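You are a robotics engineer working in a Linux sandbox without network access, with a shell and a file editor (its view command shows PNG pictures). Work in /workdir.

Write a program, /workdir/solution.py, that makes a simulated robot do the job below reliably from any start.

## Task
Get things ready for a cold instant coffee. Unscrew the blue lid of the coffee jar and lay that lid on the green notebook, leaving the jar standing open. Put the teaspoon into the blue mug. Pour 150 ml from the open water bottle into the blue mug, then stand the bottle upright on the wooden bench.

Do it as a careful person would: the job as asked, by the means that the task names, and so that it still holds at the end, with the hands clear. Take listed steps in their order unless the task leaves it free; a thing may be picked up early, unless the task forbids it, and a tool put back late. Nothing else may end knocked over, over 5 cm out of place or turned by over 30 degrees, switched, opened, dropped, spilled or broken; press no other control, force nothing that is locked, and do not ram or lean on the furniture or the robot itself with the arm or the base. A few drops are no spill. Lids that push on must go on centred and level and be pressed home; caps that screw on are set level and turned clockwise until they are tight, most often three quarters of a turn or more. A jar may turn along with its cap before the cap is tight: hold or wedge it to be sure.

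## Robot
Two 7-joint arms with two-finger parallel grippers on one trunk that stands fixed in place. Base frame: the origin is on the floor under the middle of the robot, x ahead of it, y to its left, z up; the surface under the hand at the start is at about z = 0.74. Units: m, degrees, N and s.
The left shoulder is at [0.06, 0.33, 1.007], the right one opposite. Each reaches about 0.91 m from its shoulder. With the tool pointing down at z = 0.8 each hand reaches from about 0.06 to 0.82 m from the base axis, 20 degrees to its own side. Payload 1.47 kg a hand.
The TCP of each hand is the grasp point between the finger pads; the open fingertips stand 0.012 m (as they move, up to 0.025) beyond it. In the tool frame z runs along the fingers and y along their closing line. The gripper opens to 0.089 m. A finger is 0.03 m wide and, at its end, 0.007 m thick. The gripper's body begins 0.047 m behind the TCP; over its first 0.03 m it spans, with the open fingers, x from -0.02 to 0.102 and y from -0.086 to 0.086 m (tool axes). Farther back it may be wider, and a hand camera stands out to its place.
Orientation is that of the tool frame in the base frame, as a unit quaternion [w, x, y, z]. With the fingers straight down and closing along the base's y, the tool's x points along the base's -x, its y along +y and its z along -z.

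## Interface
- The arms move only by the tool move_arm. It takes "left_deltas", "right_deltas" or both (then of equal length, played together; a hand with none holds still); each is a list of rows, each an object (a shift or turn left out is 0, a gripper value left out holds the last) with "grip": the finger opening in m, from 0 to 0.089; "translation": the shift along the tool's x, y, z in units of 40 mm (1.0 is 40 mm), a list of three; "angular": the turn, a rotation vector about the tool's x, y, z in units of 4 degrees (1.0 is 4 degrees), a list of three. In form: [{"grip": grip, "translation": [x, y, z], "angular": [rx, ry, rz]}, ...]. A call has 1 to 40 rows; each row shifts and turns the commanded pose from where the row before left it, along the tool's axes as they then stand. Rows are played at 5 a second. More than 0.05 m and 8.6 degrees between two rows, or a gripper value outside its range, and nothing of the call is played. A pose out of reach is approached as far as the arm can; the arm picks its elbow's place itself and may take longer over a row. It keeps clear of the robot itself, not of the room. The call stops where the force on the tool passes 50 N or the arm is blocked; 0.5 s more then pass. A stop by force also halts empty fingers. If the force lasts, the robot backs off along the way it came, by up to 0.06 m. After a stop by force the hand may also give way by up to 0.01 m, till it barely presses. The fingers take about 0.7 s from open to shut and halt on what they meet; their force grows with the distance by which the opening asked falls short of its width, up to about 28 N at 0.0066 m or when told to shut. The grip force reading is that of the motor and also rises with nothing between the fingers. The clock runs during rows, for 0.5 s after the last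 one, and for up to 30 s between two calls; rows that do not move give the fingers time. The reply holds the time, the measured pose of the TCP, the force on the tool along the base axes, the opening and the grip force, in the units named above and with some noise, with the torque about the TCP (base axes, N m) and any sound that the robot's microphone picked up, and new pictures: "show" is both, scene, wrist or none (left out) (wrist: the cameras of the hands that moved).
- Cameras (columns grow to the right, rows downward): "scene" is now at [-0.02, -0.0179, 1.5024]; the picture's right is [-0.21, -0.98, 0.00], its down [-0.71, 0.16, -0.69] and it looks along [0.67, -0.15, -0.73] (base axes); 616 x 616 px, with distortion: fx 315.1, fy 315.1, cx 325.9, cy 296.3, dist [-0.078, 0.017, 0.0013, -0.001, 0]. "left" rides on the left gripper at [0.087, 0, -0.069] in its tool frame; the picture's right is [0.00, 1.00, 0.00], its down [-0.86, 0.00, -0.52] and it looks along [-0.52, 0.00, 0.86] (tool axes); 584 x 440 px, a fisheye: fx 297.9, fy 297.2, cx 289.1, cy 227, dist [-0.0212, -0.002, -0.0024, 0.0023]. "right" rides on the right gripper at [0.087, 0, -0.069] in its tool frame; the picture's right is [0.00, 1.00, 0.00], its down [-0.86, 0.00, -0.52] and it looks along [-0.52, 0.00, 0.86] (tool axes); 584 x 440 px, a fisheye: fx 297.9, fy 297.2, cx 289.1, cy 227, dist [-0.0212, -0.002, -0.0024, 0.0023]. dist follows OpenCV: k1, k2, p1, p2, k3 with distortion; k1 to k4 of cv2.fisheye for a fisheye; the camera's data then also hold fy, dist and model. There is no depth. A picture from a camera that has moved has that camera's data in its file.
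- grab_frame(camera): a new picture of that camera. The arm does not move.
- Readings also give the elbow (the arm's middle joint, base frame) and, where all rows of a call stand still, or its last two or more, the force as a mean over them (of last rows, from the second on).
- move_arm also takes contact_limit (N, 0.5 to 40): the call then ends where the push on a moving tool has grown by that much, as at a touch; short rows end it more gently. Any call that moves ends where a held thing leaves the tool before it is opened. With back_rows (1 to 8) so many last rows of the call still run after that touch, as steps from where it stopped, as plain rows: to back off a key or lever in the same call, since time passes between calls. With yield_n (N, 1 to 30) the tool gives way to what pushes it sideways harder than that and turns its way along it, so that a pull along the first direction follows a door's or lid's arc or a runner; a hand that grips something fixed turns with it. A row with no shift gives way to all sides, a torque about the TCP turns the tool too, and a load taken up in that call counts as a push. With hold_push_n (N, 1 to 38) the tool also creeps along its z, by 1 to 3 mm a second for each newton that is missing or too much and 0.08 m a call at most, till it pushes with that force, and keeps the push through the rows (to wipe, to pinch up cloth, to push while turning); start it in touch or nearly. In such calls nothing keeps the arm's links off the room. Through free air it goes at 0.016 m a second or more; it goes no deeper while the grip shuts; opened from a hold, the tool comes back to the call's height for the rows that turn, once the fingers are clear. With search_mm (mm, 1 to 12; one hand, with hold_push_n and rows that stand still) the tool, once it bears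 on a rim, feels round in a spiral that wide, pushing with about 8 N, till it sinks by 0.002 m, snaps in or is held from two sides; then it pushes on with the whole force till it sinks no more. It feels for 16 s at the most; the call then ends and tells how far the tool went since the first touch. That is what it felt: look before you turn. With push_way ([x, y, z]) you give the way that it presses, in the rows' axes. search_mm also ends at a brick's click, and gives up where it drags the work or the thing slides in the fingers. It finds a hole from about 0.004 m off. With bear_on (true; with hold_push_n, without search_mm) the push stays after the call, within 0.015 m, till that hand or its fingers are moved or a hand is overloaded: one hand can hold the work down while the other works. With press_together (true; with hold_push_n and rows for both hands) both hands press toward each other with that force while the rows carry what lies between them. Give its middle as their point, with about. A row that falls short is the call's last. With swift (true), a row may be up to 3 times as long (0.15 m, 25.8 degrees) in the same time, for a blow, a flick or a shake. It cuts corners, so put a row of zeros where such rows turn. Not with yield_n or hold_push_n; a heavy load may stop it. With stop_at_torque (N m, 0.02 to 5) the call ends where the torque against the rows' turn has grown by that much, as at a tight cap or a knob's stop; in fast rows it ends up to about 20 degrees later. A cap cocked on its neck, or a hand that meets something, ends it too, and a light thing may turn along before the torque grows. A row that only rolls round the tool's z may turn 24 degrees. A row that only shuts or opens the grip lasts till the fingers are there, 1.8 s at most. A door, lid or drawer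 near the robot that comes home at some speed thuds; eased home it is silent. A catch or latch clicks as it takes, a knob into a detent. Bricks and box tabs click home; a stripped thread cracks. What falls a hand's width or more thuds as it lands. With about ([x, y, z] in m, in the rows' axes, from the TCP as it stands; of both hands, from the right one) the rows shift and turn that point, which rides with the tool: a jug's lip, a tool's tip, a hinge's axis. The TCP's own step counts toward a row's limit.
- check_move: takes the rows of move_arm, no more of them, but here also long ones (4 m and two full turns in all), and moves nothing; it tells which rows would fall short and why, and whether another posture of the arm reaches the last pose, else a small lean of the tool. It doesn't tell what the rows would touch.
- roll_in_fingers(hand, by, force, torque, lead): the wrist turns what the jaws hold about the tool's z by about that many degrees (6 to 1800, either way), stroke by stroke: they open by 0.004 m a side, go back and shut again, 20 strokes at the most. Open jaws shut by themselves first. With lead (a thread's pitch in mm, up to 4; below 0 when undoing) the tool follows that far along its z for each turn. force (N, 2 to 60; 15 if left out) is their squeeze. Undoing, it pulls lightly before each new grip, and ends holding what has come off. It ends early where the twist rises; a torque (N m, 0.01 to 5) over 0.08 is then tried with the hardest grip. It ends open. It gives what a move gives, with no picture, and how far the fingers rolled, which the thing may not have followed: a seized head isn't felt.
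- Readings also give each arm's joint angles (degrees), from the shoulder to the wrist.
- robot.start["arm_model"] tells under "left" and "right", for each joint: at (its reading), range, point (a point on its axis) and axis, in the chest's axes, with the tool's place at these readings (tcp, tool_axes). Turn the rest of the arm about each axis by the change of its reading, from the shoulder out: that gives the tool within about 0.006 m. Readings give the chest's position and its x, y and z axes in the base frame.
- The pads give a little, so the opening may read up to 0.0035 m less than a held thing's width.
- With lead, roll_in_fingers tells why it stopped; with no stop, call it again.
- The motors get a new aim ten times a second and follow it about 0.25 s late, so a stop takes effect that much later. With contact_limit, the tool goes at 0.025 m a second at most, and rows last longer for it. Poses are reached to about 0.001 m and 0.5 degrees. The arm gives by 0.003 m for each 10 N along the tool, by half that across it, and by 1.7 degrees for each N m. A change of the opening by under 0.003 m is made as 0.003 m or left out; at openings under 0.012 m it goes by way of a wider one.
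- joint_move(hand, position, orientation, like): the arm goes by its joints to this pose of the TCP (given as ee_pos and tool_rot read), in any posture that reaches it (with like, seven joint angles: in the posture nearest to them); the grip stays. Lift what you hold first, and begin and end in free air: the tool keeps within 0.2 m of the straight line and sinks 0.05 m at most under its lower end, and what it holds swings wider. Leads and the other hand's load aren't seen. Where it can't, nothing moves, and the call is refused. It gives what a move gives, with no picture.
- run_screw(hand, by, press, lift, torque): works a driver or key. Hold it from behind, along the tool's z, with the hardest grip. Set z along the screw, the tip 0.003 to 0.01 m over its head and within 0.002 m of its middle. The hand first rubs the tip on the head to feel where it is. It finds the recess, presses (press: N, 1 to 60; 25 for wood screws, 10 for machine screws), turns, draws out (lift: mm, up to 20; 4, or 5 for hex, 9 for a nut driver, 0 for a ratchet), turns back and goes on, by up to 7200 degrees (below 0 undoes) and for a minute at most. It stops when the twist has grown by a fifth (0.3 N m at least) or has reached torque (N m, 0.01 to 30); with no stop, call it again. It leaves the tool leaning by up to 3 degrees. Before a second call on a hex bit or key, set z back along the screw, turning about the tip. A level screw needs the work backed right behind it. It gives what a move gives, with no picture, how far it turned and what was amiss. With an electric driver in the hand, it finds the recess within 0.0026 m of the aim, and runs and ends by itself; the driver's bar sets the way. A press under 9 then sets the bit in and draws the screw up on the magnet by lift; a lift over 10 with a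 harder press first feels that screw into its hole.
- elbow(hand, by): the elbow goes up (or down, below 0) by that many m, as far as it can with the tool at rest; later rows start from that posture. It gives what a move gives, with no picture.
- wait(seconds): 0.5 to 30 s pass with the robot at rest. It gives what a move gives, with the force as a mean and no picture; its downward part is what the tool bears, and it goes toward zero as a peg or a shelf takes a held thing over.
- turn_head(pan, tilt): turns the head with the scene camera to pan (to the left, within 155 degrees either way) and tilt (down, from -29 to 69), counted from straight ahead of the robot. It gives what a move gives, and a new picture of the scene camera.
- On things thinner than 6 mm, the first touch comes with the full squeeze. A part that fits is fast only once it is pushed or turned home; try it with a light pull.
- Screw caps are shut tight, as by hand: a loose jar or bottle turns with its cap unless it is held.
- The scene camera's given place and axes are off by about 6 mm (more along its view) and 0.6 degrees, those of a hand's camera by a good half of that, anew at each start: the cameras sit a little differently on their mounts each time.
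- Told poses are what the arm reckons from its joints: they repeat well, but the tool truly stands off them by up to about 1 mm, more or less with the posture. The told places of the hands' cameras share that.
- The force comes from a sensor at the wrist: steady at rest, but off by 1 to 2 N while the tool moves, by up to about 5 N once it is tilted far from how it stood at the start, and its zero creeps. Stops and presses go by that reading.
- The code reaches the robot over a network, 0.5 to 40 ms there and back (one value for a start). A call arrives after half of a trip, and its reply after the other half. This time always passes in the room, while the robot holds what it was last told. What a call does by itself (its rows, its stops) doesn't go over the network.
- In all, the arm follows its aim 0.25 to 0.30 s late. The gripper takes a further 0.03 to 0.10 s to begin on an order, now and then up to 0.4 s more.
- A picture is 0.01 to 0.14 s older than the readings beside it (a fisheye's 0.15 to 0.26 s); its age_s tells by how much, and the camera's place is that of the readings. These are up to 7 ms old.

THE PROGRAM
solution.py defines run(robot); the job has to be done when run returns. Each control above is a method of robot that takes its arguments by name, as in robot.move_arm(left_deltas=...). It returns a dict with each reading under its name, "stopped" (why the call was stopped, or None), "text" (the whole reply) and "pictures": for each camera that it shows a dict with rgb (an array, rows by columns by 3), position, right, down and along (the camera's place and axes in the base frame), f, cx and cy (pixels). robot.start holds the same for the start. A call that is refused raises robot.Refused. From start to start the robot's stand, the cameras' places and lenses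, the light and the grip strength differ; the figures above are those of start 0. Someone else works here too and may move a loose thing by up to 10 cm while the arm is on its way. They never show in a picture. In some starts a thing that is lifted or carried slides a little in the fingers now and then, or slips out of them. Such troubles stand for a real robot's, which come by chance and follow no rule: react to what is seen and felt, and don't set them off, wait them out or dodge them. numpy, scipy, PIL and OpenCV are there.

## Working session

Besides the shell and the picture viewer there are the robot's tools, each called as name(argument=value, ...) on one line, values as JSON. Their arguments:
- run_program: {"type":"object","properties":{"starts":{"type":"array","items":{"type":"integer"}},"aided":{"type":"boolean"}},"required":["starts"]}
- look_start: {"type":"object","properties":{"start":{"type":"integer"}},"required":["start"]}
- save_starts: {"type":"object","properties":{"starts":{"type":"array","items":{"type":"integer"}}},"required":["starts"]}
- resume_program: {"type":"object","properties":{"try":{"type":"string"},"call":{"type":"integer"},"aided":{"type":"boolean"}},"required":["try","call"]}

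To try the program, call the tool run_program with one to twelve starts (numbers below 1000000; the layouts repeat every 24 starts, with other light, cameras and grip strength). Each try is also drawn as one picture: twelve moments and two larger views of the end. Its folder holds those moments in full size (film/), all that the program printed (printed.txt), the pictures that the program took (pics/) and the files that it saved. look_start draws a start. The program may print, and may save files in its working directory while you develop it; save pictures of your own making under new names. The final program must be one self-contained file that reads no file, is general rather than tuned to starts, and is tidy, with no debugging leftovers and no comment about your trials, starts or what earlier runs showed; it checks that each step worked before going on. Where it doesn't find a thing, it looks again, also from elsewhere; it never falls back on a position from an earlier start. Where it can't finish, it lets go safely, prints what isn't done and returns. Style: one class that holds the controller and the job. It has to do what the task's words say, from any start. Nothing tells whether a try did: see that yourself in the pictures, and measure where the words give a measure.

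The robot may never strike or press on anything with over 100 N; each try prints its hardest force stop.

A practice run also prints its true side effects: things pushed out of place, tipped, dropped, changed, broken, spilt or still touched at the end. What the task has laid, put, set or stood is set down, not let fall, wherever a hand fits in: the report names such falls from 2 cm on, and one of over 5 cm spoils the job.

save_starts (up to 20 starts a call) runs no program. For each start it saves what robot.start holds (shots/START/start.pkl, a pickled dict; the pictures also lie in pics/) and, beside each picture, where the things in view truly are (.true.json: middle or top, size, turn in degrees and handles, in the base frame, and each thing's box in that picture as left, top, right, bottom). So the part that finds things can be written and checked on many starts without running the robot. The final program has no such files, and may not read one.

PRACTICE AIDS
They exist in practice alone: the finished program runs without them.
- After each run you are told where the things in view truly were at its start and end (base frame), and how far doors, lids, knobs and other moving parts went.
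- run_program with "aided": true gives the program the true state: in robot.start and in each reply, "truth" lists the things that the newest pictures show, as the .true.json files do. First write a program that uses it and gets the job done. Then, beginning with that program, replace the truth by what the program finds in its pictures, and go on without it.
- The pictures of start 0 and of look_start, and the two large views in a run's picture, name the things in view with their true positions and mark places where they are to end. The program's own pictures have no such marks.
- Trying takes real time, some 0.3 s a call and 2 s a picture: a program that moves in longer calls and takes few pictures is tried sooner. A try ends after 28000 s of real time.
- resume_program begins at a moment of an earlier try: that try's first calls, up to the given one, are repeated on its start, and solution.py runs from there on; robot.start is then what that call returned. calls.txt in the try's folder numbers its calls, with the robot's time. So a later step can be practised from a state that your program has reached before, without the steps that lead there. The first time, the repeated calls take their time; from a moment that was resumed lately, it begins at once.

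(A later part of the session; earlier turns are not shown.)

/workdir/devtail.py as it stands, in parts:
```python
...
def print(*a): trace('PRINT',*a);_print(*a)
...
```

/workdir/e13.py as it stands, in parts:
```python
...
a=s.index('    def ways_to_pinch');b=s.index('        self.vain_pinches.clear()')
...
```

View /workdir/v/mugs.png

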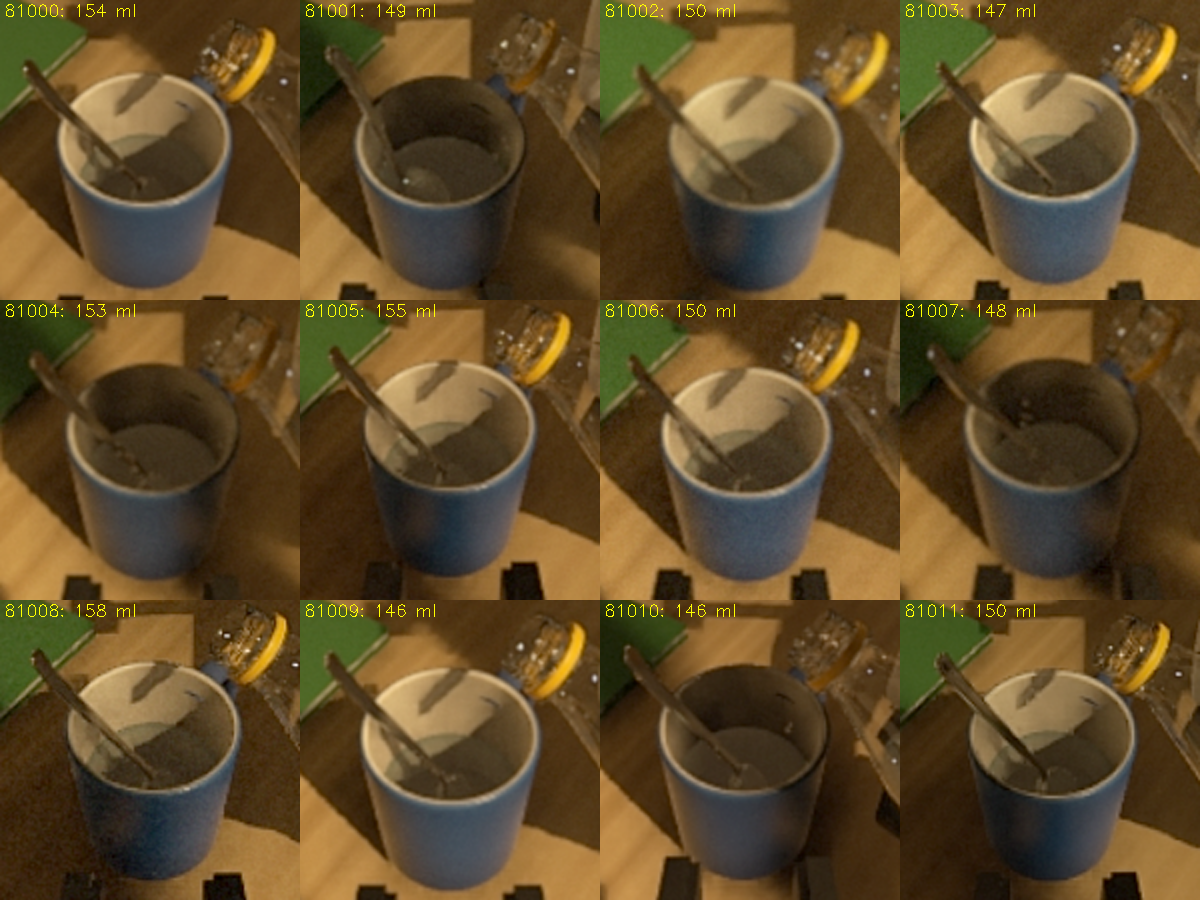

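```bash
cd /workdir && cat src/c_water.py src/r_pour.py src/p_jar.py
```

```text
# ---------------------------------------------------------------- water
# Outer radius of the bottle by the height of the standing bottle.
BOTTLE_WALL = np.array([[0.74, 0.032], [0.872, 0.032], [0.88, 0.03], [0.89, 0.027], [0.9, 0.0235], [0.91, 0.02],
                        [0.92, 0.016], [0.93, 0.0128], [BOTTLE_TOP, 0.012]]).T
BOTTLE_GRASP, HIGHEST_GRASP, BOTTLE_HOLD, BOTTLE_LIFT = 0.85, 0.866, aim(90, 4), 0.024
LIP = np.array([0.011, 0, BOTTLE_TOP])
MUG_FLOOR, MUG_ML_PER_M = 0.75, 3630
LEVELS = np.arange(0.754, 0.828, 0.0005)
# Too much cannot be taken back: a pour aims a little short, and none follows once the amount is nearly right.
WANTED_ML, AIMED_ML, ENOUGH_ML = 150, 148, 144
# The bottle pours until its water has sunk to the lip, so each further degree lets out a limited amount.
# Nothing runs out at the resting tilt, and even a full bottle gives less than is wanted at the first one.
RESTING_TILT, FIRST_TILT, LAST_TILT = 60, 79, 95
USUAL_ML_PER_DEGREE, MOST_ML_PER_DEGREE = 20, 28


def bottle_radius(z):
    return np.interp(z, *BOTTLE_WALL)


def bottle_parts(grasp):
    """Body, shoulder and neck of a bottle held at that height, as points in the tool frame."""
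    z = np.arange(BENCH, BOTTLE_TOP + 0.001, 0.0106)
    return [(tube(bottle_radius(part), part) - grasp * UP) @ BOTTLE_HOLD for part in (z[:14], z[13:19], z[18:])]


def bottle_grasp(view, pose):
    """At what height a hand holds the bottle, going by the orange ring on its neck, or None."""
    grasps = BOTTLE_GRASP + np.arange(-0.008, 0.04, 0.0005)
    ring = 0.0155 * np.array([heading(azimuth) for azimuth in range(-150, -29, 10)]) - grasps[:, None, None] * UP
    below, on, above = (sample(view, pose[0] + (ring + z * UP) @ BOTTLE_HOLD @ pose[1].T)[..., TINT]
                        for z in (0.9335, 0.9385, 0.9435))
    marks = np.nan_to_num(np.tanh((np.minimum(below, above) - on) / 0.4)).mean(1)
    return np.average(grasps, weights=ramp(marks / marks.max(), 0.7, 1)) if marks.max() > 0.35 else None


def pouring_pose(mug, azimuth, tilt, grasp):
    """Tool pose that tips the bottle toward azimuth, as low as it can be beside or over the mug."""
    back = 0.008 + 0.08 * ramp(tilt, 66, 20)
    axes = turn("z", azimuth) @ turn("y", tilt)
    z = np.arange(BENCH, BOTTLE_TOP, 0.002)
    ahead, _, up = turn("y", tilt) @ (np.stack([bottle_radius(z), 0 * z, z], 1) - LIP).T
    floor = np.interp(back - ahead, [0.047, 0.062], [MUG_TOP + 0.011, BENCH + BOTTLE_LIFT])
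    lip = at(mug, max((floor - up).max(), MUG_TOP + 0.021)) - back * heading(azimuth)
    return lip + axes @ (grasp * UP - LIP), axes @ BOTTLE_HOLD


def rim_cues(view, places, width):
    near = contrast(view, places, 0.0383, MUG_TOP, np.arange(-72, 73, 6), 0.6 * width, 0)
    far = contrast(view, places, MUG_RADIUS, MUG_TOP, np.arange(96, 265, 6), 0.6 * width, 0)
    return [np.tanh((near[..., LIGHT] - near[..., TINT]) / 0.6),
            np.tanh(np.hypot(far[..., LIGHT], far[..., TINT]) / 0.4)]


def inner_wall(view, mug):
    """Colours on the far inner wall of the mug, one row for each of LEVELS; NaN where it is hidden."""
    mug = locate(rim_cues, [view], mug, 0.005)[0]
    spokes = np.array([heading(bearing(mug - view.place[:2]) + angle)[:2] for angle in range(-60, 61, 2)])
    radius = np.interp(LEVELS, [MUG_FLOOR, MUG_TOP], [0.0335, 0.035])
    points = lifted(mug + radius[:, None, None] * spokes, LEVELS[:, None])
    in_mouth = points + ((MUG_TOP - LEVELS) / (view.place[2] - LEVELS))[:, None, None] * (view.place - points)
    colours = sample(view, points, view.rgb)
    colours[np.linalg.norm(in_mouth[..., :2] - mug, axis=-1) > 0.034] = np.nan
    return colours


def water_line(before, after, low, high):
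    """Height between low and high below which new water has changed the look of the wall, or None."""
    dry = LEVELS > 0.81
    change = after * np.nanmedian(before[dry] / (after[dry] + 1e-3)) - before
    unseen = 0 * change[..., 0]
    change = np.linalg.norm(cv2.blur(np.nan_to_num(change), (5, 5)), axis=-1) + unseen
    fall = np.tanh((np.roll(change, 3, 0) - np.roll(change, -3, 0)) / 15)
    marks = np.nansum(fall, 1) / np.maximum(np.isfinite(fall).sum(1), 20)
    marks *= (LEVELS > max(low, LEVELS[5])) & (LEVELS < high)
    if marks.max() < 0.27:
        return None
    peak = np.abs(LEVELS - LEVELS[marks.argmax()]) < 0.004
    return np.average(LEVELS, weights=peak * ramp(marks / marks.max(), 0.6, 1))

    # ------------------------------------------------------------ the water

    def pick_bottle(self):
        """Takes the bottle from the side with the right hand and lifts it a little."""
        bottle = self.places["bottle"]
        if self.bottle_home is None:
            self.bottle_home = bottle
        self.watch("left", bottle, -20)
        self.grip("right", OPEN)
        holds = [(at(bottle, BOTTLE_GRASP), aim(azimuth, 4)) for azimuth in (90, 105, 75, 120, 60, 45, 30)]
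        path = self.enter("right", [[backed(hold, 0.11), hold] for hold in holds], {"bottle"})
        self.approach("right", "bottle", path, 0.028, HANDS)
        self.grasp("right", "bottle", 2 * BOTTLE_RADIUS, path[0])
        self.take("right", "bottle", bottle_parts(BOTTLE_GRASP), grasp=BOTTLE_GRASP, firm=True)
        self.move("right", shifted(path[1], BOTTLE_LIFT * UP), step=0.005)
        self.follow_slide()

    def follow_slide(self):
        """Looks how far the bottle has slid through the fingers and makes up for it."""
        load, view = self.load["right"], self.view("right", self.snapshot("right"), ())
        pose = self.pose("right")
        grasp = bottle_grasp(view, pose)
        if grasp is None or grasp > HIGHEST_GRASP:
            load.firm = False
            raise RuntimeError("the bottle does not sit well in the fingers")
        if abs(grasp - load.grasp) > 0.002:
            self.move("right", shifted(pose, (grasp - load.grasp) * pose[1] @ BOTTLE_HOLD[2]))
            load.grasp, load.parts, load.rest = grasp, bottle_parts(grasp), (at(load.rest[0], grasp), load.rest[1])

    def tipped(self, azimuth, tilt):
        return pouring_pose(self.places["mug"], azimuth, tilt, self.load["right"].grasp)

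    def bring_bottle(self):
        """Sets the left camera to look into the mug and carries the bottle to the mug's side."""
        mug = self.places["mug"]
        self.grip("left", 0.02)
        self.enter("left", [[lookout(at(mug, 0.825), azimuth, 53, 0.28)] for azimuth in (-55, -40, -70, -25)])
        self.confirm("mug", "left")
        paths = {azimuth: [self.tipped(azimuth, tilt) for tilt in range(0, LAST_TILT + 1, 5)]
                 for azimuth in (20, 30, 10, 40, 0, 50)}
        path = self.enter("right", list(paths.values()))
        self.pour_azimuth = next(azimuth for azimuth in paths if paths[azimuth] is path)

    def tip_to(self, tilt, angle=2.0):
        """Tips the bottle in rows of that angle."""
        tilts = np.linspace(self.tilt, tilt, int(abs(tilt - self.tilt) / angle) + 2)
        poses = [self.tipped(self.pour_azimuth, each) for each in tilts]
        if self.play({"right": rows_along(poses, 0.03, 6)}):
            self.move("right", poses[0], step=0.01, angle=3)
            raise RuntimeError("the bottle has met something", "mug")
        self.tilt = tilt

    def mug_wall(self):
        views = self.look("left")
        if not self.stays("mug", views):
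            raise RuntimeError("the mug is not where it was", "mug")
        return inner_wall(*views, self.places["mug"])

    def pour_share(self, before):
        """Pours a little less than is missing and reads the amount in the mug from its water line."""
        if self.steepest is None:
            tilt, usual, most = FIRST_TILT, 20, WANTED_ML
        else:
            more = (AIMED_ML - self.poured) / MOST_ML_PER_DEGREE
            tilt, usual, most = self.steepest + more, USUAL_ML_PER_DEGREE * more, MOST_ML_PER_DEGREE * more
        if tilt > LAST_TILT:
            raise RuntimeError("the bottle has run dry")
        self.follow_slide()
        self.tip_to(min(self.steepest or tilt, tilt - 3) - 1, 1.5)
        self.tip_to(tilt, 0.4)
        self.state = self.robot.wait(seconds=5)
        self.tip_to(RESTING_TILT)
        low, high = (MUG_FLOOR + (self.poured + ml) / MUG_ML_PER_M for ml in (-15, most + 30))
        self.steepest, self.poured = tilt, self.poured + usual
        line = water_line(before, self.mug_wall(), low, high)
        if line is not None:
            self.poured = (line - MUG_FLOOR) * MUG_ML_PER_M

    def pour_water(self):
        if "right" in self.load and not self.load["right"].firm:
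            self.put_back("right")
        if "right" not in self.load:
            self.pick_bottle()
        self.bring_bottle()
        try:
            for tilt in (0, RESTING_TILT / 2, RESTING_TILT):
                self.follow_slide()
                self.tip_to(tilt)
                before = self.mug_wall()
            while self.poured < ENOUGH_ML:
                self.pour_share(before)
        finally:
            if "right" in self.load:
                self.tip_to(0)
            self.tilt = 0

    def put_back(self, hand):
        """Sets what a hand holds down where it was taken from, or next to that if the place is not free."""
        load = self.load[hand]
        shifts = [np.zeros(3)] + [by * heading(azimuth) for by in (0.03, 0.06) for azimuth in range(0, 360, 60)]
        paths = [[(load.rest[0] + shift + up * UP, turn("z", swing) @ load.rest[1]) for up in (BOTTLE_LIFT, 0)]
                 for shift in shifts for swing in (0, 20, -20)]
        path = self.enter(hand, paths, {"bench", "jar"} if load.name == "lid" else {"bench"})
        self.lower(hand, 0.045, 4)
        self.places[load.name] = np.append(path[0][0][:2], load.place[2:])
        self.release(hand, 0.026)

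    def stand_bottle(self):
        if "right" in self.load:
            self.load["right"].rest = at(self.bottle_home, self.load["right"].grasp), BOTTLE_HOLD
            self.watch("left", self.bottle_home, -20)
            self.put_back("right")
            self.confirm("bottle", *HANDS)

    # ------------------------------------------------------------ the jar

    def take_lid(self):
        self.take("right", "lid", [tube(LID_RADIUS + 0.002, np.array([-0.004, 0.01, 0.026]))])

    def unscrew_lid(self):
        """Holds the jar by its waist with the left hand and turns the lid off with the right one."""
        jar = self.places["jar"]
        self.places.pop("lid", None)
        self.enter("right", [[(at(jar, 1.06), aim(azimuth, 90))] for azimuth in (170, -170, 150)])
        self.play({"left": [{"grip": OPEN}], "right": [{"grip": 0.08}]})
        holds = [backed((at(jar, 0.812), aim(azimuth, 2)), 0.006) for azimuth in (-100, -110, -95, -120, -130, -140)]
        path = self.enter("left", [[backed(hold, 0.11), hold] for hold in holds], {"jar"})
        self.approach("left", "jar", path, 0.028, HANDS)
        self.grasp("left", "jar", 0.077, path[0])
        try:
            jar = self.places["jar"] = self.places["lid"] = locate(lid_cues, self.look(*HANDS), jar, 0.01)[0]
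            tool = aim(bearing(path[0][1][:, 2]) - 90, 90)
            self.move("right", (at(jar, 0.96), tool), step=0.01)
            self.move("right", (at(jar, JAR_TOP - 0.003), tool), contact_limit=6)
            self.grasp("right", "lid", 2 * LID_RADIUS, (at(jar, 1.0), tool))
            for _ in range(3):
                self.state = self.robot.roll_in_fingers(hand="right", by=-900, force=30, lead=-3, torque=2.0)
                if "come off" in self.state["text"]:
                    break
            else:
                self.grip("right", 0.08)
                self.move("right", (at(jar, 1.0), tool), contact_limit=8)
                raise RuntimeError("the lid does not come off", "lid")
            self.grasp("right", "lid", 2 * LID_RADIUS, (at(jar, 1.0), tool))
            self.take_lid()
            if self.move("right", raised(self.pose("right"), 0.96), contact_limit=8):
                self.release("right", 0.015)
                raise RuntimeError("the lid still hangs on its thread", "jar")
        finally:
            self.grip("left", OPEN)
            self.move("left", path[0], contact_limit=8)
        self.park("left")

    def pick_lid(self):
        """Takes a lid that lies loose from above."""
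        lid = self.places["lid"]
        self.grip("right", OPEN)
        path = self.enter("right", [[(at(lid, self.lid_top + up), aim(azimuth, 90)) for up in (0.12, 0.002)]
                                    for azimuth in (180, 150, -150, 120, -120, 90)], {"lid", "notebook", "bench"})
        self.approach("right", "lid", path, 0.04, ["right"])
        self.grasp("right", "lid", 2 * LID_RADIUS, path[0])
        self.take_lid()
        self.move("right", path[0], contact_limit=8)

    def lay_lid(self):
        """Takes the lid, off the jar or from where it lies, and lays it on the middle of the notebook."""
        self.lid_laid = False
        if "right" not in self.load:
            if self.lid_top >= JAR_TOP:
                self.unscrew_lid()
            else:
                self.pick_lid()
        notebook = self.places["notebook"]
        path = self.enter("right", [[(at(notebook, z), aim(azimuth, 90)) for z in (0.95, 0.815)]
                                    for azimuth in (180, 150, -150, 120, 90)])
        self.approach("right", "notebook", path, 0.04, ["right"])
        self.lower("right", 0.055, 4)
        self.places["lid"], self.lid_top, self.lid_laid = notebook[:2], NOTEBOOK_TOP + LID_HEIGHT, True
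        self.release("right", 0.017)

    def open_jar(self):
        """Sees to it that the jar's lid lies well within the notebook's cover."""
        if not self.lid_laid or np.linalg.norm(self.places["lid"] - self.places["notebook"][:2]) > 0.038:
            self.lay_lid()
        self.watch("right", self.places["notebook"])
        views = self.look("right")
        if not (self.stays("lid", views) and self.stays("notebook", views)):
            raise RuntimeError("the lid or the notebook is not where it was", "lid", "notebook")
```

```bash
cd /workdir && python3 - <<'E'
import ast,re
src=open('solution.py').read();t=ast.parse(src)
names=set()
for n in t.body:
    if isinstance(n,(ast.FunctionDef,ast.ClassDef)):
        names.add(n.name)
        if isinstance(n,ast.ClassDef): names|={m.name for m in n.body if isinstance(m,ast.FunctionDef)}
    elif isinstance(n,ast.Assign): names|={x.id for g in n.targets for x in ast.walk(g) if isinstance(x,ast.Name)}
    elif isinstance(n,(ast.Import,ast.ImportFrom)): names|={a.asname or a.name for a in n.names}
print('unused:',[n for n in names if len(re.findall(r'\b'+n+r'\b',src))<2])
print('suspect:',re.findall(r'.*(?:open\(|truth|pickle|trace|TODO|debug|trial|\bruns?\b).*',src))
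print([n.name for n in t.body if isinstance(n,ast.ClassDef)])
E
cmp solution.py solution_052.py && echo same
```

```text
unused: ['__init__']
suspect: ['    return np.linalg.norm(pose[0] - other[0]) < 0.01 and np.trace(pose[1].T @ other[1]) > 2.98', '        """The probes run out along one side and back along the other; both sides have bare wood beside them."""', '# Nothing runs out at the resting tilt, and even a full bottle gives less than is wanted at the first one.', '            raise RuntimeError("the bottle has run dry")', '    def run(self):', 'def run(robot):', '    ColdCoffee(robot).run()']
['NoWay', 'ColdCoffee']
same
```

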